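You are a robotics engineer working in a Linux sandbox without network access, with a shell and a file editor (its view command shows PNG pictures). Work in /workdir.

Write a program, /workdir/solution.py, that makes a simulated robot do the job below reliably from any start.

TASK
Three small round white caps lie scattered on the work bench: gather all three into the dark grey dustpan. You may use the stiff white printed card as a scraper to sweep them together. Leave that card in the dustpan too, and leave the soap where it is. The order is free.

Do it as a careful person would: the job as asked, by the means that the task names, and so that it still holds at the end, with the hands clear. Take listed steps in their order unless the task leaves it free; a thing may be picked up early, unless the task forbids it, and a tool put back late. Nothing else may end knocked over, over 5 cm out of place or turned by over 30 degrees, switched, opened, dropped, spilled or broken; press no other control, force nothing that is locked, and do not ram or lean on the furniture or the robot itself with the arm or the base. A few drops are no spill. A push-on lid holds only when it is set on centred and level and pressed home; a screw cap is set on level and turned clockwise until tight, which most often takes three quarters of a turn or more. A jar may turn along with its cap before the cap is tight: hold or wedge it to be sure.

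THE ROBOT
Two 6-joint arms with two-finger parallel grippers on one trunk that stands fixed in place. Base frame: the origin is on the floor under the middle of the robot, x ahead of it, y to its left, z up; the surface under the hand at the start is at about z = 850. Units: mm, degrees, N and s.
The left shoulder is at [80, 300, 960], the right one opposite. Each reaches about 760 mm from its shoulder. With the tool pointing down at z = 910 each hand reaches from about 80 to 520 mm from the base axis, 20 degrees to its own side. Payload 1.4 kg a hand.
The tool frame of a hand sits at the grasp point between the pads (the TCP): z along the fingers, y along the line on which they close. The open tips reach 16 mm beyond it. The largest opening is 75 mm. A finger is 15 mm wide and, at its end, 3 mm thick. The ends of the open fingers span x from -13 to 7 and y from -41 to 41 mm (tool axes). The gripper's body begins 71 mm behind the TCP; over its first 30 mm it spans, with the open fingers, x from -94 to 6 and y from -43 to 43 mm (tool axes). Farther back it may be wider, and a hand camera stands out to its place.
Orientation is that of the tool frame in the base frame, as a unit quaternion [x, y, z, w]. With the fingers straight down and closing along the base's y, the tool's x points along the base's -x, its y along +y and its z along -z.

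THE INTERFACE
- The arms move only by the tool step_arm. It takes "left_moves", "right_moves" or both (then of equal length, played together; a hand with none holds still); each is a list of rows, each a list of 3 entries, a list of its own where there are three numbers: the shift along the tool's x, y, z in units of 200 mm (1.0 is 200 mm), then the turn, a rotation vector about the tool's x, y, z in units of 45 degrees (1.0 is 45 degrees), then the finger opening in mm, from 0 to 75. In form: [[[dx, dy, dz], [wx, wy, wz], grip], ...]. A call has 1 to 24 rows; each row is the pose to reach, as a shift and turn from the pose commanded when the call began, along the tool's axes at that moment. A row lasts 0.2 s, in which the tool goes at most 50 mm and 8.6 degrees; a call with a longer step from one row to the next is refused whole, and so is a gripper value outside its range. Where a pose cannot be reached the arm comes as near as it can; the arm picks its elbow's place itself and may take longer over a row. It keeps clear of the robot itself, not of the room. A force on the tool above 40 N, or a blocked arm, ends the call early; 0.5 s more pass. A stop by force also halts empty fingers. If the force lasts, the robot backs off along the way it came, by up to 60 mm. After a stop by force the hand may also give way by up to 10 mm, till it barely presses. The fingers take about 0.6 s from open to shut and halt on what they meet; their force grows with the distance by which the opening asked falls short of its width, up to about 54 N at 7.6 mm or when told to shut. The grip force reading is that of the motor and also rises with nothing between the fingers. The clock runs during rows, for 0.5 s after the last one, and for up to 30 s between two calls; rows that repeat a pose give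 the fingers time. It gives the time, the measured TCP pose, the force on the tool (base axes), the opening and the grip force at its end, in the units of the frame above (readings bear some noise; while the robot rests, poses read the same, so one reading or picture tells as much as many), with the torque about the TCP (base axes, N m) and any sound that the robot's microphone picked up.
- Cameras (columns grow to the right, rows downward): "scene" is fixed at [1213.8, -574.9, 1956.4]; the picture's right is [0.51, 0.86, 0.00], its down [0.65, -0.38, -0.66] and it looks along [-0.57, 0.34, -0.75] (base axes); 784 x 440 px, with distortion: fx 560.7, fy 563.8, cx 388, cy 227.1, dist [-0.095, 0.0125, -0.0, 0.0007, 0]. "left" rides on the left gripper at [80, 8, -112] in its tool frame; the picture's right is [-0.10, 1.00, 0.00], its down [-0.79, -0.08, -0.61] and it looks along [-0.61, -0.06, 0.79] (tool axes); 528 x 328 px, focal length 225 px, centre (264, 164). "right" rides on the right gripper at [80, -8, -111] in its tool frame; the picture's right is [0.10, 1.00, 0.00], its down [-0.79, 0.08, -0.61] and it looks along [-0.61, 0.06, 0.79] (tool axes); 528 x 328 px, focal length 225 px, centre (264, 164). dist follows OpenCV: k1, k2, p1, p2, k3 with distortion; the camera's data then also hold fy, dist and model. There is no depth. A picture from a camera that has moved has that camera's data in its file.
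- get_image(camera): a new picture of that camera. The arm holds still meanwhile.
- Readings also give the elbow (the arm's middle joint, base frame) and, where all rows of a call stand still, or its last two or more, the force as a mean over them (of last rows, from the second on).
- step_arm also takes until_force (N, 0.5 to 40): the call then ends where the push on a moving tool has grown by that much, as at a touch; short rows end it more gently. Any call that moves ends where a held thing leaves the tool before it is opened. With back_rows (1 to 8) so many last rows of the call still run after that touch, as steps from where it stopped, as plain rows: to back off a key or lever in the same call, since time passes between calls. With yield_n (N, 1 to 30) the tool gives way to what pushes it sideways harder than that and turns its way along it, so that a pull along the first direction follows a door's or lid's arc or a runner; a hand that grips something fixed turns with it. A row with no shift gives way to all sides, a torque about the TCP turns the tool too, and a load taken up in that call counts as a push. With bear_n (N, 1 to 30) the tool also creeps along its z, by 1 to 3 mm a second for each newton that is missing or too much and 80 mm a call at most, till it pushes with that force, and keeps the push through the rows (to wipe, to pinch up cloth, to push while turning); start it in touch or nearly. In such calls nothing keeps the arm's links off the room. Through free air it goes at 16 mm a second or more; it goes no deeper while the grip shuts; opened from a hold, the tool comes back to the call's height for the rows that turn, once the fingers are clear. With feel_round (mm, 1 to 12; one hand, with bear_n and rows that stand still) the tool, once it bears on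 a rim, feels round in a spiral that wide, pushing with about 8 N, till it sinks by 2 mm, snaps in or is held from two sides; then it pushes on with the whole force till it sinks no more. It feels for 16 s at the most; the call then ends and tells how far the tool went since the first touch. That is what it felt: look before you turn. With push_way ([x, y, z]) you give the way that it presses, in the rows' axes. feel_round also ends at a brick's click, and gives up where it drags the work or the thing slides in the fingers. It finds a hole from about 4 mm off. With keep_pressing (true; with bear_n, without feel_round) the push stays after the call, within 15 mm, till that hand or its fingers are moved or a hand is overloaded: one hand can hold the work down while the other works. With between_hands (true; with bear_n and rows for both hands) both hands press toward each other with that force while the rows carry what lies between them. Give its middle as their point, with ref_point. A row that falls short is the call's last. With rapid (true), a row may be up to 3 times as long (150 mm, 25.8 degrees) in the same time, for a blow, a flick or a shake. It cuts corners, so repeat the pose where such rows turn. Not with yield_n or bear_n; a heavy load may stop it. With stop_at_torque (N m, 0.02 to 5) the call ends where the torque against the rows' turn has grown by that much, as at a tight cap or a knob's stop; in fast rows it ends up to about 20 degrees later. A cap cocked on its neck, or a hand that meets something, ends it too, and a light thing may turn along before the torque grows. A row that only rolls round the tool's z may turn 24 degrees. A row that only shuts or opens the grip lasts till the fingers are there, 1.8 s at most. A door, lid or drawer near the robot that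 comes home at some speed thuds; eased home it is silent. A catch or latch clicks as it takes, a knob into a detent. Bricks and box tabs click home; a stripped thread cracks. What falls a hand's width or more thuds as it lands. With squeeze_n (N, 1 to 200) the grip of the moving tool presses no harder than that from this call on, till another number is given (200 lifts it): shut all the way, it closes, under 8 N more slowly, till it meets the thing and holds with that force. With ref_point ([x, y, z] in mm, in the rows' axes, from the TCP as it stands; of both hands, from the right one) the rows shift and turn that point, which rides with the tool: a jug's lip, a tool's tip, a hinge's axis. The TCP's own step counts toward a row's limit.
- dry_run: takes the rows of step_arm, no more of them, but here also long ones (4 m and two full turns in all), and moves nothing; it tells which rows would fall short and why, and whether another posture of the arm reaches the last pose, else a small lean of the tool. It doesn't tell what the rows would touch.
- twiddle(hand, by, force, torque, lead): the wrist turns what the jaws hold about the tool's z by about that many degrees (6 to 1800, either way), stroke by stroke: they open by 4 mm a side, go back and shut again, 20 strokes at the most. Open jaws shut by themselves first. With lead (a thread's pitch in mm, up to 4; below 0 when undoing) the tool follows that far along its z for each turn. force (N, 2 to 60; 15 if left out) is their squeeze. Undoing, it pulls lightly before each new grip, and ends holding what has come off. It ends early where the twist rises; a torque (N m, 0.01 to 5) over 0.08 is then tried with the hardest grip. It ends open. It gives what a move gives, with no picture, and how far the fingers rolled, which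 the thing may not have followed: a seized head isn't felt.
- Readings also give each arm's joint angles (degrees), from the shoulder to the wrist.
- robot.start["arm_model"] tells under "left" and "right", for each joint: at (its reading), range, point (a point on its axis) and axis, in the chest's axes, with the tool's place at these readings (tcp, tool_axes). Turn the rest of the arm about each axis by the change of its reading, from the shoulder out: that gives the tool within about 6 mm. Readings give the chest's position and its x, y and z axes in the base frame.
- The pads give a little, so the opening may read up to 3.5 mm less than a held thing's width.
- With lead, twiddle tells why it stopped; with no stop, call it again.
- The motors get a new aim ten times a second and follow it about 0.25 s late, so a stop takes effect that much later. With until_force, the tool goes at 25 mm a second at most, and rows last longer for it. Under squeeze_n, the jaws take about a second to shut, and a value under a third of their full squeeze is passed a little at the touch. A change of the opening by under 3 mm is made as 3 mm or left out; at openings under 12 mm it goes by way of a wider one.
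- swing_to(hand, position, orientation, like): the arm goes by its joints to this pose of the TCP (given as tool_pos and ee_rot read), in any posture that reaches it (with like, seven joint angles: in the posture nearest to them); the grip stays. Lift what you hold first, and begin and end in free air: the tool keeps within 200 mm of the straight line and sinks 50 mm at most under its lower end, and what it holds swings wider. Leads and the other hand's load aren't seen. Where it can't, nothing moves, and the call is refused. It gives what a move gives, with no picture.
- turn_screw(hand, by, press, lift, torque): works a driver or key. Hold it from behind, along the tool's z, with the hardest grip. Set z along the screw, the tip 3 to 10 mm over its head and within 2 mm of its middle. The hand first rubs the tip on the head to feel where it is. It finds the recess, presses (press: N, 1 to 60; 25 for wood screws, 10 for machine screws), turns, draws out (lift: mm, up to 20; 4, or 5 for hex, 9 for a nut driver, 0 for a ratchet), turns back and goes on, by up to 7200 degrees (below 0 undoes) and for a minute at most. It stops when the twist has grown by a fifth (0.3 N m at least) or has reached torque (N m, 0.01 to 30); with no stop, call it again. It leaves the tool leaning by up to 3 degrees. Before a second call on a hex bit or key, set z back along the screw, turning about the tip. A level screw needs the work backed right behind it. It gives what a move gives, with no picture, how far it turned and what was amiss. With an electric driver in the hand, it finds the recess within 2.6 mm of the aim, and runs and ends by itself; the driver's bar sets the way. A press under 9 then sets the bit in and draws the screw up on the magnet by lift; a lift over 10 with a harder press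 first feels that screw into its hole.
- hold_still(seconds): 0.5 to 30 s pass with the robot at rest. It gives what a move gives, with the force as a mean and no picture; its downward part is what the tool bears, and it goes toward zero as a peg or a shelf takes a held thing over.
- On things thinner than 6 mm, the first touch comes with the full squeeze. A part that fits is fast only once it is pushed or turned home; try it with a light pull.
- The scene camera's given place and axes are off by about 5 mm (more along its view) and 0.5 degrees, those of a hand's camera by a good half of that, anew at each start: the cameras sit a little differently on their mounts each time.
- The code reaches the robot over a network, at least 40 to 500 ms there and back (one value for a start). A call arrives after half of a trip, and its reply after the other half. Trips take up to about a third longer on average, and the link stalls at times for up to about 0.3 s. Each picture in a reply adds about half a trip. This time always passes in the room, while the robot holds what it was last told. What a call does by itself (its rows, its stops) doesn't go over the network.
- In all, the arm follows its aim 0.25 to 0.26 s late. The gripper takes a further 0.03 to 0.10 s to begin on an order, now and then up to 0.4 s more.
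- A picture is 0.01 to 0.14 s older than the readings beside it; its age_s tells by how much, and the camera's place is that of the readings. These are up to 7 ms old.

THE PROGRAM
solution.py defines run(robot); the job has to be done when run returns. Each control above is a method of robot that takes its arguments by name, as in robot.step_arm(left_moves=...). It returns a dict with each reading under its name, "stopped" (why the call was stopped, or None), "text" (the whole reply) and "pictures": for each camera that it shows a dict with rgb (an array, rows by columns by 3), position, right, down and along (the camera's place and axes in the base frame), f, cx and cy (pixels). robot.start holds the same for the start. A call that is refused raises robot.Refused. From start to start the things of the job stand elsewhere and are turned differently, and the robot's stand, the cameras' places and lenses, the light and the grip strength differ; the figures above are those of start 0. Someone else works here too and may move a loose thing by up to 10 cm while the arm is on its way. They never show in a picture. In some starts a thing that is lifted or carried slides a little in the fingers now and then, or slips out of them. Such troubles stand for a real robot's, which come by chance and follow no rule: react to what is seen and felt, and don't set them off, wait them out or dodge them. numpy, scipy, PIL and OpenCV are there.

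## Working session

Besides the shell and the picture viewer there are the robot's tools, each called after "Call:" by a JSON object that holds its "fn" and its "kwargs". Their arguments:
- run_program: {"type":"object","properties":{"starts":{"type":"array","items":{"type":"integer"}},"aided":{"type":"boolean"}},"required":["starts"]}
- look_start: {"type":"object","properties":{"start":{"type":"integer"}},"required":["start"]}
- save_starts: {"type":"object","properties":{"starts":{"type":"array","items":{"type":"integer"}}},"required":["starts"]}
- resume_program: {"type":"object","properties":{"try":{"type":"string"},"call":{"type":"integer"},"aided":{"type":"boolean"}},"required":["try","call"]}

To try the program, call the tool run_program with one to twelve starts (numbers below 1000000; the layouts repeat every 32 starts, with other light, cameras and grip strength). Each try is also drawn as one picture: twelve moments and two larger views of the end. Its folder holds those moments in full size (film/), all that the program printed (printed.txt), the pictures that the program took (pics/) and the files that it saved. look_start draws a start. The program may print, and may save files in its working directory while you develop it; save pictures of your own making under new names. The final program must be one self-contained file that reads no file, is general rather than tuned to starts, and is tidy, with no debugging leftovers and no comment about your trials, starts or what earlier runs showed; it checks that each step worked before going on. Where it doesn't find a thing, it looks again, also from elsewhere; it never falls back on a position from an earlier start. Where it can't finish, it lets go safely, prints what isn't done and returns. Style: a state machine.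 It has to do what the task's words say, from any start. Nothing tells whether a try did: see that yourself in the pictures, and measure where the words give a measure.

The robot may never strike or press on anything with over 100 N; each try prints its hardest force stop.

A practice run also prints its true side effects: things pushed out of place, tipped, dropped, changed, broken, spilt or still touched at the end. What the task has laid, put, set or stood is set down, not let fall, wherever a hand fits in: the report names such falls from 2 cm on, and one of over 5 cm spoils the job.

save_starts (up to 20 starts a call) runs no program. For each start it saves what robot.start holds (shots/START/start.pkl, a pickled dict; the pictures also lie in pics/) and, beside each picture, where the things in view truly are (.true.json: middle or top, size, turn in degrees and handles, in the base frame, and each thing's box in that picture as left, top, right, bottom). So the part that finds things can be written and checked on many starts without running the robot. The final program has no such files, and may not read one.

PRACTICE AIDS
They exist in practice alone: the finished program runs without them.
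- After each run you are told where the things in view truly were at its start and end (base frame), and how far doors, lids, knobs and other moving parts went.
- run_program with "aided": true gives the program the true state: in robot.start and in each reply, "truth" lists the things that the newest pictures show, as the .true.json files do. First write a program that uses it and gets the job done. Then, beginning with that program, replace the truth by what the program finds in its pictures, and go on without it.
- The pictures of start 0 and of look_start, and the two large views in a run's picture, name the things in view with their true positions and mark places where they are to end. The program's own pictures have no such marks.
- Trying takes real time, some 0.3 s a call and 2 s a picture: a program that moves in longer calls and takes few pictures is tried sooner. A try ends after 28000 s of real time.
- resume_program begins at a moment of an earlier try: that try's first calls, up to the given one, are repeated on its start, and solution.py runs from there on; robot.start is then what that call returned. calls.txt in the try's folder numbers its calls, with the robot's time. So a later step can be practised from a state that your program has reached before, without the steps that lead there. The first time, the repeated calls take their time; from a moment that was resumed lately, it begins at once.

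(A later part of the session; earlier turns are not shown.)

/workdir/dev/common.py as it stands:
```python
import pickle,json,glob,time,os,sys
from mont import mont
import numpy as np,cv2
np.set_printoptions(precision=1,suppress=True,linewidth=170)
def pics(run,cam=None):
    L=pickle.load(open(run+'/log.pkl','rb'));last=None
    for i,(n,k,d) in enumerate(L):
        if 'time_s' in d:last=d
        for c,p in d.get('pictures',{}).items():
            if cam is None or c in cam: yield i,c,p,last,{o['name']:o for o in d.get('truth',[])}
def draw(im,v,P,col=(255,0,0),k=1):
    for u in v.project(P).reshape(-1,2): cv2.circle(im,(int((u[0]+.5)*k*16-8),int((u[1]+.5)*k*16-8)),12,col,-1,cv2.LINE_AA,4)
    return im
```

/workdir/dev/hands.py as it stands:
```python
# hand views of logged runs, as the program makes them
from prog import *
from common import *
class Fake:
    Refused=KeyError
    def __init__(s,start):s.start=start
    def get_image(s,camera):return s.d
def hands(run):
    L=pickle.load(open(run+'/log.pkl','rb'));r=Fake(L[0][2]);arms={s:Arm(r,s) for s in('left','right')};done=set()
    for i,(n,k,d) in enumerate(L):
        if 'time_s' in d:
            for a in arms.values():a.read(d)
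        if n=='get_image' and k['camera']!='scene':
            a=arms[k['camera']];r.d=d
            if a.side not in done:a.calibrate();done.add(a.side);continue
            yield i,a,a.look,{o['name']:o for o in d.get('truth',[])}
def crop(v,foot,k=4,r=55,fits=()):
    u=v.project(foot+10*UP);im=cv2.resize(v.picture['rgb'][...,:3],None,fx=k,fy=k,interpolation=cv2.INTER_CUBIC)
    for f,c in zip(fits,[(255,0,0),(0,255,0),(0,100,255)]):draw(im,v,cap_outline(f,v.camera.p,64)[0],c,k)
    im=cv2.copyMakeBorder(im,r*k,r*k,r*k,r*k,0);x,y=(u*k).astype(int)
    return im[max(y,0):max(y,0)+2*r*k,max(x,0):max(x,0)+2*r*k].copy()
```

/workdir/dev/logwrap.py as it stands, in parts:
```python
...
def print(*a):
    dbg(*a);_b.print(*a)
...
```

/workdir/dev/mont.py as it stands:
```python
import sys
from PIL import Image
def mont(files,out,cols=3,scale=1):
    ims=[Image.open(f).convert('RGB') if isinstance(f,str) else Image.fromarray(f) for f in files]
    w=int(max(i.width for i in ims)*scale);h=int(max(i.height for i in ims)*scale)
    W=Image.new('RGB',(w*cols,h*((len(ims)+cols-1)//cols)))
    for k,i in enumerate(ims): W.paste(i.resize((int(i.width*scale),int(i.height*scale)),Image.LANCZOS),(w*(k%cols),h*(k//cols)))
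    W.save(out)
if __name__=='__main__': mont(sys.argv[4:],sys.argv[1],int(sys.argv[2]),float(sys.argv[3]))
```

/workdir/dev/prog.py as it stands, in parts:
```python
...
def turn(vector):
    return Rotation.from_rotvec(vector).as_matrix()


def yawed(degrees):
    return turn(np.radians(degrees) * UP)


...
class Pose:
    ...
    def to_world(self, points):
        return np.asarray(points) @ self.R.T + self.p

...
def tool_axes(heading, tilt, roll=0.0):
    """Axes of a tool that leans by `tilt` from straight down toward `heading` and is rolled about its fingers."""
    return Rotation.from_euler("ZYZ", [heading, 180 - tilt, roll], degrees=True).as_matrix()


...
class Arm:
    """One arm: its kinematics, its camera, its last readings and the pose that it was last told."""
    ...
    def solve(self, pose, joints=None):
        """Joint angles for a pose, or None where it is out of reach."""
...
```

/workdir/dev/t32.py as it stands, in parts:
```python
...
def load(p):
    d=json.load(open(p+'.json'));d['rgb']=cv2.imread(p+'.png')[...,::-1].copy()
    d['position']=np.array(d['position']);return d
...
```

```bash
cd /workdir/dev; cat > t35.py <<'E'
from prog import *
from common import *
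D=[];big=[]
for r in sorted(glob.glob(sys.argv[1]+'/log.pkl')):
    try:L=pickle.load(open(r,'rb'))
    except Exception as e:continue
    if len(L[0])!=3:continue
    P=lambda d,s:Pose(d[s+'_tool_pos'],Rotation.from_quat(d[s+'_ee_rot']).as_matrix())
    aim={s:P(L[0][2],s) for s in('left','right')};show=0;bad={'left':0,'right':0}
    for i,(n,k,d) in enumerate(L):
        if n=='swing_to':s=k['hand'];aim[s]=Pose(k['position'],Rotation.from_quat(k['orientation']).as_matrix());bad[s]=0
        elif n=='step_arm':
            s='left' if 'left_moves' in k else 'right';m=k[s+'_moves'][-1]
            aim[s]=aim[s]@Pose(np.array(m[0])*200,turn(np.radians(np.array(m[1])*45)))
        else:continue
        if d['stopped']:aim[s]=P(d,s)
        e=P(d,s).p-aim[s].p;short=any('out of reach' in x for x in d)
        if short:show=3;bad[s]=1;print('\n'+r[8:-8],i,end=' ')
        if show:print(n[:2],e.round(),end=' ');show-=1
        if not bad[s]:D.append((np.linalg.norm(e),e[2]));big.append((round(D[-1][0]),r[8:-8],i))
D=np.array(D);print('\nnorm',np.percentile(D[:,0],[50,90,99,99.9,100]),'z',np.percentile(D[:,1],[0,.1,1,50,99,100]),sorted(big)[-5:])
E
python3 t35.py '../runs/0[12]*'; python3 - <<'E'
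from prog import *
from common import *
from hands import Fake
L=pickle.load(open('../runs/028_start137/log.pkl','rb'));r=Fake(L[0][2]);a=Arm(r,'right')
focus=a.camera.to_world([0,-125,315])
for h in(-75,-45,0,45,80,110):
    ok=[d for d in range(100,700,20) if any(a.solve(Pose(np.r_[(a.pivots[0]+d*yawed(h)[:,0])[:2],850]-R@focus,R)) is not None for R in(tool_axes(h,t) for t in range(5,35,5)))]
    print(h,ok[:1],ok[-1:],len(ok))
E
```

```text
010_start14 81 st [ -2.  -1. -88.] sw [-0. -0.  4.] sw [-0. -2.  4.] 
010_start14 87 st [-8.  1.  3.] 
010_start14 89 st [-27.   3.  31.] 
010_start14 91 st [-30.   3.  37.] st [-31.   4.  34.] st [-31.   4.  32.] 
010_start14 99 st [ -33.    5. -113.] sw [-1.  0.  2.] sw [-1. -3.  5.] 
013_start100001 142 st [-1. -1. -5.] st [-0.  2. -9.] st [-3.  0. -8.] 
015_start100024 96 st [-1. -0. -1.] st [ -0.  -3. -12.] st [-0. -2. -7.] 
015_start100024 101 st [ 5.  1. 23.] 
015_start100024 104 st [  0.   0. -24.] st [ -3.   1. -30.] st [ -1.   2. -24.] 
015_start100024 151 st [ -0.  -2. -19.] st [ -3.   0. -19.] st [  2.   0. -16.] 
021_start82 60 st [-1. -1. -9.] st [ 1. -3. -9.] st [-0. -2. -5.] 
028_start137 76 st [ -0.  -2. -35.] st [  2.   2. -31.] st [  2.  -4. -34.] 
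norm [ 5.1  9.2 13.3 26.  62.1] z [-42.2 -14.5 -10.9   2.5  11.9  43.8] [(45, '017_start100010', 109), (47, '017_start100010', 107), (47, '017_start100010', 108), (48, '010_start14', 69), (62, '010_start14', 68)]
-75 [200] [620] 22
-45 [200] [620] 22
0 [200] [620] 22
45 [200] [620] 22
80 [200] [620] 22
110 [200] [620] 22
```

```bash
cd /workdir/dev; ls; wc -l p*.py; cat build.sh
```

```text
attic
build.sh
chk.py
common.py
crops.py
ed.py
ends.py
ev.py
exp2.py
fake.py
faults.py
fb.sh
fingerfit.py
hands.py
kin.py
lib0.py
logwrap.py
mont.py
p0_head.py
p1_vision.py
p2_find.py
p3_arm.py
p4_job.py
pandata.pkl
prog.py
rect.py
scenes.py
show.py
st.py
t1.py
t10.py
t11.py
t12.py
t13.py
t14.py
t15.py
t16.py
t17.py
t18.py
t19.py
t2.py
t20.py
t21.py
t22.py
t23.py
t24.py
t25.py
t26.py
t27.py
t28.py
t29.py
t3.py
t30.py
t31.py
t32.py
t33.py
t34.py
t35.py
t4.py
t5.py
t6.py
t7.py
t8.py
t9.py
truecam.py
   220 p0_head.py
   136 p1_vision.py
   215 p2_find.py
   383 p3_arm.py
   471 p4_job.py
  1425 prog.py
  2850 total
#!/bin/bash
cd /workdir/dev; cat p0_head.py p1_vision.py p2_find.py p3_arm.py p4_job.py > prog.py
if [ "$1" = final ]; then grep -v '^ *dbg(' prog.py > ../solution.py; else cat prog.py logwrap.py > ../solution.py; fi
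python3 -m py_compile ../solution.py && rm -rf ../__pycache__
```

```bash
cd /workdir/dev; cat p0_head.py p3_arm.py
```

```text
"""Puts three caps and the card into the dustpan.

The scene camera finds the things and the hand cameras guide each grasp. The right hand pinches the card by its faces
where it overhangs the soap and lays it in the pan. Caps go in one by one; those beyond the right arm's reach are first
brought nearer by the left hand. Units: mm and degrees, in the base frame.
"""
import itertools

import cv2
import numpy as np
from scipy.optimize import least_squares
from scipy.spatial import cKDTree
from scipy.spatial.transform import Rotation

BENCH = 850.0
CAPS = 3
CAP_R, CAP_H = 16.5, 20.0
CARD_HALF = np.array([63.5, 38.0])
SOAP_HALF, SOAP_H = np.array([45.0, 18.5]), 64.0
# The dustpan's frame: origin on the bench under the middle of its floor, x toward the lip.
PAN_HANDLE, PAN_BACK, PAN_SLOPE, PAN_LIP, PAN_FRONT = -211.5, -84.0, -43.0, 86.0, 131.5
PAN_SIDE, PAN_WALL, PAN_FLOOR = 121.0, 44.0, 4.0
WORK_MIDDLE, WORK_HALF = np.array([490.0, -60.0, BENCH]), np.array([270.0, 560.0])
UP = np.array([0.0, 0.0, 1.0])


class Interrupted(Exception):
    """A step did not go as planned."""


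# ---------------------------------------------------------------- geometry

def turn(vector):
    return Rotation.from_rotvec(vector).as_matrix()


def yawed(degrees):
    return turn(np.radians(degrees) * UP)


def rotation_vector(matrix):
    return Rotation.from_matrix(matrix).as_rotvec()


def nearest_rotation(matrix):
    u, _, vt = np.linalg.svd(np.asarray(matrix, float))
    return u @ vt


def wrapped(degrees):
    return (degrees + 180) % 360 - 180


def apart(a, b):
    """Level distance."""
    return np.linalg.norm((np.asarray(a) - b)[..., :2], axis=-1)


def grid(centre, half, step):
    """Level grid of points round centre."""
    x, y = (np.arange(-int(h / step), int(h / step) + 1) * step for h in np.broadcast_to(half, 2))
    return np.stack([*np.meshgrid(x, y, indexing="ij"), np.zeros((len(x), len(y)))], -1) + centre


def ring(radius, count, z=0.0):
    angle = np.arange(count) * 2 * np.pi / count
    return np.stack([radius * np.cos(angle), radius * np.sin(angle), np.full(count, z)], -1)


class Pose:
    def __init__(self, p, R=np.eye(3)):
        self.p, self.R = np.array(p, float), np.array(R, float)

    def to_world(self, points):
        return np.asarray(points) @ self.R.T + self.p

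    def to_local(self, points):
        return (np.asarray(points) - self.p) @ self.R

    def __matmul__(self, other):
        return Pose(self.to_world(other.p), self.R @ other.R)

    def inverse(self):
        return Pose(-self.p @ self.R, self.R.T)

    def shifted(self, by):
        return Pose(self.p + by, self.R)

    def backed(self, distance):
        """The pose drawn back along its own z."""
        return self.shifted(-distance * self.R[:, 2])

    @property
    def yaw(self):
        return np.degrees(np.arctan2(self.R[1, 0], self.R[0, 0]))


def tool_axes(heading, tilt, roll=0.0):
    """Axes of a tool that leans by `tilt` from straight down toward `heading` and is rolled about its fingers."""
    return Rotation.from_euler("ZYZ", [heading, 180 - tilt, roll], degrees=True).as_matrix()


def trace(poses, step, degrees=6.0):
    """Poses along the straight lines through `poses`, without the first."""
    out = []
    for a, b in zip(poses, poses[1:]):
        spin = rotation_vector(a.R.T @ b.R)
        n = max(1, int(np.ceil(max(np.linalg.norm(b.p - a.p) / step, np.degrees(np.linalg.norm(spin)) / degrees))))
        out += [Pose(a.p + (b.p - a.p) * i / n, a.R @ turn(spin * i / n)) for i in range(1, n + 1)]
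    return out


# ---------------------------------------------------------------- shapes: each solid is given by its 2 x 2 x 2 corners

def frustum(low, high):
    """Solid between two rectangles (x range, y range, z)."""
    return np.array([[[(x, y, z) for y in ys] for x in xs] for xs, ys, z in (low, high)], float)


def box(xs, ys, zs):
    return frustum((xs, ys, zs[0]), (xs, ys, zs[1]))


def surface(solids, step=9.0):
    """Points on the faces of the solids."""
    out = []
    for solid in solids:
        for axis in range(3):
            a, b = np.moveaxis(solid, axis, 0)
            share = np.linspace(0, 1, int(np.linalg.norm(b - a, axis=-1).max() / step + 0.7) + 1)
            solid = np.moveaxis(a + share[:, None, None, None] * (b - a), 0, axis)
        outer = np.ones(solid.shape[:3], bool)
        outer[1:-1, 1:-1, 1:-1] = False
        out.append(solid[outer])
    return np.vstack(out)


def finger_solids(opening):
    cuts = [((-3, 6), 2, 16), ((-17, 6), 5, 0), ((-25, 6), 7, -13), ((-52, 6), 24, -53), ((-62, 6), 24, -71)]
    solids = []
    for side in (1, -1):
        levels = [(xs, (side * opening / 2, side * (opening / 2 + thick)), z) for xs, thick, z in cuts]
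        solids += [frustum(a, b) for a, b in zip(levels, levels[1:])]
    return solids


PALM = [box((-60, 7), (-42, 42), (-71, -60)), box((-94, 6), (-43, 43), (-101, -71))]
WRIST = [box((-80, -8), (-36, 36), (-240, -101)), box((-8, 62), (-10, 10), (-135, -110)),
         box((62, 98), (-22, 22), (-132, -96))]
CAP_SOLID = box((-CAP_R, CAP_R), (-CAP_R, CAP_R), (0, CAP_H))
CARD_SOLID = box((-CARD_HALF[0], CARD_HALF[0]), (-CARD_HALF[1], CARD_HALF[1]), (0, 0))
SOAP_SOLID = box((-SOAP_HALF[0], SOAP_HALF[0]), (-SOAP_HALF[1], SOAP_HALF[1]), (-SOAP_H, 0))
PAN_SOLIDS = [box((PAN_BACK, PAN_BACK), (-PAN_SIDE, PAN_SIDE), (0, PAN_WALL)),
              box((PAN_BACK, PAN_BACK + 13), (-PAN_SIDE, PAN_SIDE), (PAN_WALL, PAN_WALL)),
              box((PAN_HANDLE, PAN_BACK), (-13, 13), (24, 64)),
              *(frustum(((PAN_BACK, PAN_FRONT), (y, y), 0), ((PAN_BACK, PAN_SLOPE), (y, y), PAN_WALL))
                for y in (PAN_SIDE, -PAN_SIDE))]
PAN_HULL = box((PAN_BACK, PAN_FRONT), (-PAN_SIDE, PAN_SIDE), (0, PAN_WALL))
CARD_CORNERS = CARD_SOLID[0].reshape(4, 3)[[0, 1, 3, 2]]


# ---------------------------------------------------------------- outlines: edges (start, end, sign)
# Sign 1: brighter on the left as seen, -1: on the right, 0: either.

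def outline(edges, step):
    """Points, tangents and signs along the edges."""
    points, tangents, signs = [], [], []
    for a, b, sign in edges:
        a, b = np.array(a, float), np.array(b, float)
        length = np.linalg.norm(b - a)
        n = max(2, round(length / step))
        points.append(a + np.outer((np.arange(n) + 0.5) / n, b - a))
        tangents.append(np.tile((b - a) / length, (n, 1)))
        signs.append(np.full(n, sign))
    return np.vstack(points), np.vstack(tangents), np.concatenate(signs)


def placed(model, pose):
    points, tangents, signs = model
    return pose.to_world(points), tangents @ pose.R.T, signs


def chain(corners, sign):
    return [(a, b, sign) for a, b in zip(corners, corners[1:])]


def rectangle(x0, x1, y0, y1, z, sign):
    return chain([(x0, y0, z), (x1, y0, z), (x1, y1, z), (x0, y1, z), (x0, y0, z)], sign)


def finger_edges(opening):
    profile = [(6, 23, -51), (6, 7, -12), (6, 1.6, 16.3), (-2.6, 0, 15.8), (-17, 0, 1), (-38.4, 0, -34)]
    return [edge for side in (1, -1)
            for edge in chain([(x, side * (opening / 2 + y), z) for x, y, z in profile], -side)]


CARD_EDGES = rectangle(-CARD_HALF[0], CARD_HALF[0], -CARD_HALF[1], CARD_HALF[1], 0, 1)
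PAN_EDGES = rectangle(PAN_LIP, PAN_FRONT, -PAN_SIDE, PAN_SIDE, 1.5, -1) + chain(
    [(PAN_FRONT, PAN_SIDE, 0), (PAN_SLOPE, PAN_SIDE, PAN_WALL), (PAN_BACK, PAN_SIDE, PAN_WALL),
     (PAN_BACK, -PAN_SIDE, PAN_WALL), (PAN_SLOPE, -PAN_SIDE, PAN_WALL), (PAN_FRONT, -PAN_SIDE, 0)], 0)


def cap_outline(feet, eye, count, up=UP):
    """Outlines of caps that stand on `feet`, seen from `eye`: top rim, near half of the foot and both sides."""
    feet = np.asarray(feet)[..., None, :]
    toward = eye - feet
    toward = toward - (toward @ up)[..., None] * up
    distance = np.linalg.norm(toward, axis=-1, keepdims=True)
    toward = toward / distance
    side = np.cross(up, toward)
    rim = (np.arange(count) + 0.5) * 2 * np.pi / count
    foot = np.linspace(-1.1, 1.1, count // 3)
    wall = np.linspace(0.25, 0.7, count // 8) * CAP_H
    limb = np.arccos(min(0.9, CAP_R / distance.mean()))
    angle = np.r_[rim, foot, np.full(len(wall), limb), np.full(len(wall), -limb)][:, None]
    height = np.r_[np.full(count, CAP_H - 0.4), 0 * foot, wall, wall][:, None]
    points = feet + CAP_R * (np.cos(angle) * toward + np.sin(angle) * side) + height * up
    tangents = np.cos(angle) * side - np.sin(angle) * toward
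    tangents[..., count + len(foot):, :] = up
    return points, tangents, np.r_[np.cos(rim) > 0.2, np.zeros(len(angle) - count)]


# ---------------------------------------------------------------- moving

class Arm:
    """One arm: its kinematics, its camera, its last readings and the pose that it was last told."""

    def __init__(self, robot, side):
        self.robot, self.side = robot, side
        model = robot.start["arm_model"][side]
        chest = Pose(robot.start["chest position"], np.array(robot.start["chest axes"]).T)
        self.used = [i for i, (low, high) in enumerate(model["range"]) if high > low]
        self.rest = np.radians(model["at"])[self.used]
        self.limits = np.radians(model["range"])[self.used] + np.radians([4, -4])
        self.limits[2, 0] = np.radians(30)
        self.pivots = chest.to_world(np.array(model["point"])[self.used])
        self.axes = np.array(model["axis"])[self.used] @ chest.R.T
        self.rest_pose = Pose(chest.to_world(model["tcp"]), chest.R @ nearest_rotation(model["tool_axes"]).T)
        self.read(robot.start)
        self.aim, self.grip = self.pose, float(np.clip(self.width, 0, 75))
        self.camera = self.pose.inverse() @ View(robot.start["pictures"][side]).camera
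        self.mount_error = np.zeros(3)
        # What this arm reads at a place, less what the scene camera tells of it.
        self.offset = np.zeros(3)
        outward = np.sign(self.pivots[0, 1]) * 60
        self.home = Pose([*(self.pivots[0] + 210 * yawed(outward)[:, 0])[:2], BENCH + 150], tool_axes(outward, 0))

    def read(self, reply):
        self.pose = Pose(reply[self.side + "_tool_pos"], Rotation.from_quat(reply[self.side + "_ee_rot"]).as_matrix())
        self.joints = np.radians(reply[self.side + "_joint angles"])[self.used]
        self.width = reply[self.side + "_gripper_width"]

    def forward(self, joints):
        """Tool pose, joint pivots and joint axes at these angles."""
        R, t, pivots, axes = np.eye(3), np.zeros(3), [], []
        for pivot, axis, Q in zip(self.pivots, self.axes, turn(self.axes * (joints - self.rest)[:, None])):
            pivots.append(R @ pivot + t)
            axes.append(R @ axis)
            R, t = R @ Q, R @ (pivot - Q @ pivot) + t
        return Pose(R @ self.rest_pose.p + t, R @ self.rest_pose.R), np.array(pivots), np.array(axes)

    def solve(self, pose, joints=None):
        """Joint angles for a pose, or None where it is out of reach."""
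        joints = self.rest if joints is None else joints
        for _ in range(25):
            now, pivots, axes = self.forward(joints)
            error = np.r_[pose.p - now.p, 200 * rotation_vector(pose.R @ now.R.T)]
            if np.linalg.norm(error) < 0.2:
                return joints
            J = np.vstack([np.cross(axes, now.p - pivots).T, 200 * axes.T])
            step = np.linalg.solve(J.T @ J + 100 * np.eye(6), J.T @ error)
            joints = np.clip(joints + step * min(1, 0.5 / np.abs(step).max()), *self.limits.T)
        return None

    def reaches(self, poses):
        joints = self.rest
        for pose in poses:
            joints = self.solve(pose.shifted(self.offset), joints)
            if joints is None:
                return False
        return True

    def heading_to(self, point):
        x, y = (point - self.pivots[0])[:2]
        return np.degrees(np.arctan2(y, x))

    def solids(self):
        """The whole arm, roughly."""
        pivots = self.forward(self.joints)[1]
        cube = box((-40, 40), (-40, 40), (-40, 40))
        links = [np.stack([cube + a, cube + b]) for a, b in zip(pivots, pivots[1:])]
        return links + [self.pose.to_world(s) - self.offset for s in finger_solids(self.width) + PALM + WRIST]

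    def picture(self):
        picture = self.robot.get_image(camera=self.side)["pictures"][self.side]
        view = View(picture, self.pose.R @ self.mount_error)
        self.pose = view.camera.shifted(-view.shift) @ self.camera.inverse()
        return view

    def look(self):
        view = self.picture()
        view.wipe(view.open, [self.pose.to_world(s) for s in finger_solids(self.width) + PALM], 2)
        return view

    def calibrate(self):
        """Finds how the camera sits on its mount from where the fingers show."""
        score, fingers = self.picture().fit(finger_edges(self.width), self.pose, (4, 4, 4, 0.05, 0.05, 0.05),
                                            (12, 6, 3, 1.5), 3)
        if score > 0.6:
            self.mount_error = self.mount_error - self.pose.to_local(fingers.p)

    def swing(self, pose):
        """Goes by the joints; both ends have to lie well above the things."""
        joints = self.solve(pose)
        if joints is None:
            raise Interrupted("a pose is out of reach")
        like = np.zeros(len(self.robot.start["arm_model"][self.side]["at"]))
        like[self.used] = np.degrees(joints)
        try:
            self.finish(self.robot.swing_to(hand=self.side, position=pose.p.tolist(), like=like.tolist(),
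                                            orientation=Rotation.from_matrix(pose.R).as_quat().tolist()), pose)
        except self.robot.Refused:
            way = [self.forward(angles)[0] for angles in np.linspace(self.joints, joints, 6)[1:-1]]
            self.move(*[via.shifted(max(0, BENCH + 130 - via.p[2]) * UP) for via in way], pose, step=40)

    def play(self, rows, **options):
        """Runs (pose, opening) rows."""
        for first in range(0, len(rows), 24):
            part = rows[first:first + 24]
            moves = [[(self.aim.to_local(pose.p) / 200).tolist(),
                      (np.degrees(rotation_vector(self.aim.R.T @ pose.R)) / 45).tolist(), float(grip)]
                     for pose, grip in part]
            self.grip = part[-1][1]
            self.finish(self.robot.step_arm(**{self.side + "_moves": moves}, **options), part[-1][0])

    def finish(self, reply, aim):
        self.read(reply)
        self.aim = self.pose if reply["stopped"] else aim
        if reply["stopped"]:
            raise Interrupted(reply["stopped"])

    def move(self, *poses, step=30.0, grip=None):
        path = trace([self.aim, *poses], step)
        self.play([(pose, self.grip if grip is None else grip) for pose in path + path[-1:]])

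    def reach(self, pose, step, run_up=0.0):
        """Brings the reading to `pose`: the soft joints trail, so the command leads by as much as they do now.

        Their friction swallows small corrections; a run-up lets the tool come from the same side again."""
        aim = pose.shifted(np.clip(self.aim.p - self.pose.p, -18, 18))
        self.move(*[aim.backed(run_up)] * (run_up > 0), aim, step=step)

    def shifts_offset(self, seen, known):
        """Takes the offset from a thing that both cameras saw; tells whether it changed by much."""
        before, self.offset = self.offset, seen - known
        return apart(before, self.offset) > 20

    def set_grip(self, *openings, **options):
        self.play([(self.aim, opening) for opening in openings], **options)

    def aloft(self, pose):
        """A pose above `pose` from which to swing: drawn in and leaned out as far as the reach needs."""
        up = pose.shifted(max(0, BENCH + 150 - pose.p[2]) * UP)
        outward = yawed(self.heading_to(up.p))
        options = (Pose(up.p - inward * outward[:, 0], turn(-np.radians(lean) * outward[:, 1]) @ up.R)
                   for inward in (0, 25, 50, 80) for lean in (0, 10, 20))
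        return next((option for option in options if self.solve(option) is not None), up)

    def go_over(self, pose, grip):
        self.rise()
        self.swing(self.aloft(pose))
        self.move(pose, grip=grip)

    def overlook(self, target):
        """A view of `target` from high above, in the scene camera's frame."""
        heading = self.heading_to(target)
        target = target + self.offset - max(0, apart(target, self.pivots[0]) - 590) * yawed(heading)[:, 0]
        focus = self.camera.to_world([0, -125, 315])
        poses = [Pose(target - R @ focus, R) for R in (tool_axes(heading, tilt) for tilt in range(5, 35, 5))]
        self.rise()
        self.swing(next((pose for pose in poses if self.solve(pose) is not None), poses[-1]))
        self.set_grip(75, 75)
        return self.look().shifted(-self.offset)

    def rise(self):
        if self.aim.p[2] < BENCH + 145:
            clear = self.aim.shifted(max(0, BENCH + 110 - self.aim.p[2]) * UP)
            self.move(clear, self.aloft(clear))

    def park(self):
        if np.linalg.norm(self.aim.p - self.home.p) > 10:
            self.rise()
            self.swing(self.home)


# ---------------------------------------------------------------- planning, in the scene camera's frame

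ROOMY = 25.0
CAP_IN_TOOL = np.array([-1.0, 0.0, 10.0])
CAP_OPEN, CAP_RELEASE, CAP_HOVER = 70.0, 50.0, 95.0
CARD_OPEN, CARD_RELEASE, CARD_TILT = 38.0, 60.0, 80.0
CARD_EDGE_IN_TOOL = 4.0


class Hand:
    """Points on a hand and its load, in the tool's frame."""

    def __init__(self, opening, load=np.zeros((0, 3))):
        self.body = surface(PALM + WRIST, 11)
        self.points = np.vstack([self.body, surface(finger_solids(opening)), load])


class Obstacles:
    """Points to keep clear of, and tool poses at which something has gone wrong."""

    def __init__(self, points, snags):
        self.tree, self.snags = cKDTree(points), snags

    def snagged(self, poses):
        return sum(any(np.linalg.norm(pose.p - snag.p) < 25 and np.trace(pose.R.T @ snag.R) > 2.95 for pose in poses)
                   for snag in self.snags)

    def clearance(self, hand, poses):
        """Least gap between the hand and the things, or between its body and the bench, up to ROOMY."""
        points = np.vstack([pose.to_world(hand.points) for pose in poses])
        points = points[points[:, 2] < self.tree.maxes[2] + ROOMY]
        gap = self.tree.query(points, distance_upper_bound=ROOMY)[0].min(initial=ROOMY)
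        return min(gap, min((hand.body @ pose.R[2]).min() + pose.p[2] for pose in poses) - BENCH)


def crowding(gap):
    """Cost of a gap."""
    return (ROOMY - np.minimum(gap, ROOMY)) ** 2 / 8


def with_followers(cost, pairs, count):
    """Each spot's cost plus that of the best spots for `count` more things; `pairs` is what two spots cost together."""
    if count <= 0:
        return cost
    return cost + np.array([with_followers(cost + row, pairs, count - 1).min() for row in pairs])


def cheapest(options, price):
    """The option of least cost. Each is (cost, ...); `price` gives what it costs on top, or infinity."""
    best, least = None, np.inf
    for option in sorted(options, key=lambda option: option[0]):
        if option[0] >= least:
            break
        cost = option[0] + price(least - option[0], *option[1:])
        if cost < least:
            best, least = option[1:], cost
    return least, best


def posture_price(arm, obstacles, hand, poses, budget):
    cost = crowding(obstacles.clearance(hand, poses)) + 12 * obstacles.snagged(poses)
    return cost if cost < budget and arm.reaches(poses) else np.inf


def cap_grasp(foot, heading, tilt):
    R = tool_axes(heading, tilt)
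    return Pose(foot + (CAP_H / 2 + 2.5) * UP - R @ CAP_IN_TOOL, R)


def plan_cap_pose(arm, obstacles, spots, tilt, opening):
    """Cost and (foot, heading) of the best way to hold a cap at one of the (cost, foot) spots with this tilt."""
    hand = Hand(opening)
    furthest = 470 + 4.2 * tilt

    def price(budget, foot, heading):
        pose = cap_grasp(foot, heading, tilt)
        return posture_price(arm, obstacles, hand, [pose.shifted(12 * pose.R[:, 2] * (1, 1, 0)), pose.backed(30),
                                                    pose.backed(CAP_HOVER), pose.shifted(35 * UP)], budget)

    return cheapest([(cost + 0.06 * abs(swivel), foot, arm.heading_to(foot) + swivel)
                     for cost, foot in spots if apart(foot, arm.pivots[0]) < furthest
                     for swivel in (0, 20, -20, 45, -45, 70, -70, 95, -95)], price)


def plan_cap(arm, obstacles, foot, spots):
    """Cost, heading and tilt for taking a cap so that it can be set down level at one of the spots."""
    def price(_, tilt):
        cost, take = plan_cap_pose(arm, obstacles, [(0, foot)], tilt, CAP_OPEN)
        headings[tilt] = take and take[1]
        return cost + plan_cap_pose(arm, obstacles, spots, tilt, CAP_RELEASE)[0] if take else np.inf

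    headings = {}
    cost, best = cheapest([(0, 20), (1, 27), (2, 12), (3, 34), (7, 40), (14, 46)], price)
    return (cost, headings[best[0]], best[0]) if best else (np.inf, None, None)


def plan_route(arm, obstacles, hand, start, end, lifts, gates=()):
    """The lowest clear way from above start to above end, straight or by one turning point."""
    side = np.cross(UP, end.p - start.p) / max(apart(end.p, start.p), 1)
    vias = [(start.p + end.p) / 2 + d * side for d in (0, 35, -35, 70, -70)] + list(gates)

    def routes():
        for lift, via in itertools.product(lifts, vias):
            a, b = (Pose([*pose.p[:2], max(pose.p[2], end.p[2] + lift)], pose.R) for pose in (start, end))
            share = apart(a.p, via) / max(apart(a.p, via) + apart(b.p, via), 1)
            spin = turn(share * rotation_vector(a.R.T @ b.R))
            yield lift, [a, Pose([*via[:2], a.p[2]], a.R @ spin), b]

    def price(budget, route):
        return posture_price(arm, obstacles, hand, trace(route, 25, 12), budget)

    route = cheapest([(0.2 * lift + 0.03 * (apart(r[0].p, r[1].p) + apart(r[1].p, r[2].p)), r)
                      for lift, r in routes()], price)[1]
    if route is None:
        raise Interrupted("no way to carry it")
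    return route[0]


def card_grasp(card, edge, swivel, slide, roll):
    """Tool pose that has an edge of the card (0 to 3) between its open fingers, which close from above and below."""
    inward, sideways, _ = yawed(90 * edge).T
    R = tool_axes(90 * edge + swivel, CARD_TILT, roll)
    middle = sideways * slide * np.sign(roll) - inward * CARD_HALF[edge % 2]
    return card @ Pose(middle + 7 * UP - CARD_EDGE_IN_TOOL * R[:, 2], R)


def card_stations(grasp):
    """Where the hand looks at the card from: high up, and close in front of it."""
    across = np.cross(UP, grasp.R[:, 2])
    high = Pose(grasp.p, turn(np.radians(20) * across / np.linalg.norm(across)) @ grasp.R).backed(85).shifted(15 * UP)
    return high, grasp.shifted(-45 * grasp.R[:, 2] * (1, 1, 0) + 4 * UP)


def pinched(card):
    """How a card with this pose in the tool will sit once the fingers have turned it into their plane."""
    normal = card.R[:, 2]
    R = turn(np.cross(normal, [0, np.sign(normal[1]), 0]))
    return Pose(R @ card.p * (1, 0, 1), R @ card.R)


def plan_card_grasp(arm, obstacles, card):
    hand = Hand(CARD_OPEN)

    def price(budget, *how):
        grasp = card_grasp(card, *how)
        return posture_price(arm, obstacles, hand, [*card_stations(grasp), grasp, grasp.shifted(50 * UP)], budget)

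    how = cheapest([(6 * (edge % 2 == 0) + 0.2 * abs(swivel) + 0.1 * abs(slide - 6) + 2 * (roll < 0),
                     edge, swivel, slide, roll)
                    for edge, swivel, slide, roll in itertools.product(range(4), (0, 15, -15), (6, -12, 22), (90, -90))
                    if abs(wrapped(card.yaw + 90 * edge + swivel - arm.heading_to(card.p))) < 80], price)[1]
    if how is None:
        raise Interrupted("the card is out of reach")
    return how


def plan_card_rest(arm, obstacles, pan, caps, held, roll):
    """Tool pose at which the far edge of the card, which is `held` so in the tool, touches the pan's floor."""
    corners = held.to_world(CARD_CORNERS)
    far = corners[np.argsort(-corners[:, 2])[:2]].mean(0)
    hand = Hand(CARD_RELEASE)
    options = []
    for heading in pan.yaw + np.arange(0, 360, 15):
        swivel = abs(wrapped(heading - arm.heading_to(pan.p)))
        if swivel > 80:
            continue
        level = tool_axes(heading, 90, roll)
        for middle in pan.to_world(grid([5, 0, PAN_FLOOR], (24, 60), 12).reshape(-1, 3)):
            x, y, _ = pan.to_local(middle + (corners - held.p) @ level.T).T
            margin = min(x.min() - PAN_BACK, PAN_LIP + 22 - x.max(), PAN_SIDE - np.abs(y).max())
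            if margin < 10:
                continue
            beyond = (middle - pan.p) @ yawed(arm.heading_to(pan.p))[:, 0]
            cost = 2 * crowding(margin - 5) + 0.04 * swivel - 0.12 * beyond + 20 * sum(
                (np.abs(Pose(middle, level @ held.R).to_local(foot)[:2]) < CARD_HALF + CAP_R).all() for foot in caps)
            for tilt in (54, 47, 40):
                R = tool_axes(heading, tilt, roll)
                p = middle + level @ (far - held.p) - R @ far
                options.append((cost + 0.25 * (54 - tilt), Pose([*p[:2], middle[2] - (corners @ R[2]).min()], R)))

    def price(budget, pose):
        poses = [pose.shifted(-8 * UP), pose.backed(35), pose.shifted(60 * UP)]
        return posture_price(arm, obstacles, hand, poses, budget)

    rest = cheapest(options, price)[1]
    if rest is None:
        raise Interrupted("no place for the card in the pan is within reach")
    return rest[0]


class Survey:
    """What the bench holds beside the known things, from a view of the scene camera.

    The bench is taken to begin at x = `front`. `free` tells how far each of `places` is from anything."""

    def __init__(self, view, known, front):
        self.places = grid(WORK_MIDDLE, WORK_HALF + (70, 150), 6)
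        column = self.places[..., 0] > front
        busy = cv2.morphologyEx(view.open - bench_look(view)[1], cv2.MORPH_OPEN, np.ones((4, 4)))
        plain = (view.at(view.open - busy, self.places) > 0.5).astype(np.uint8)
        self.free = 6 * cv2.distanceTransform(plain, cv2.DIST_L2, 5) * column
        view.wipe(busy, known, 4)
        busy = cv2.morphologyEx(busy, cv2.MORPH_OPEN, np.ones((5, 5)))
        points = []
        for z in np.arange(0, SOAP_H + 1, 8):
            column &= view.at(busy, self.places + z * UP) > 0.5
            points.append(self.places[column] + z * UP)
        self.clutter = np.vstack(points)
```

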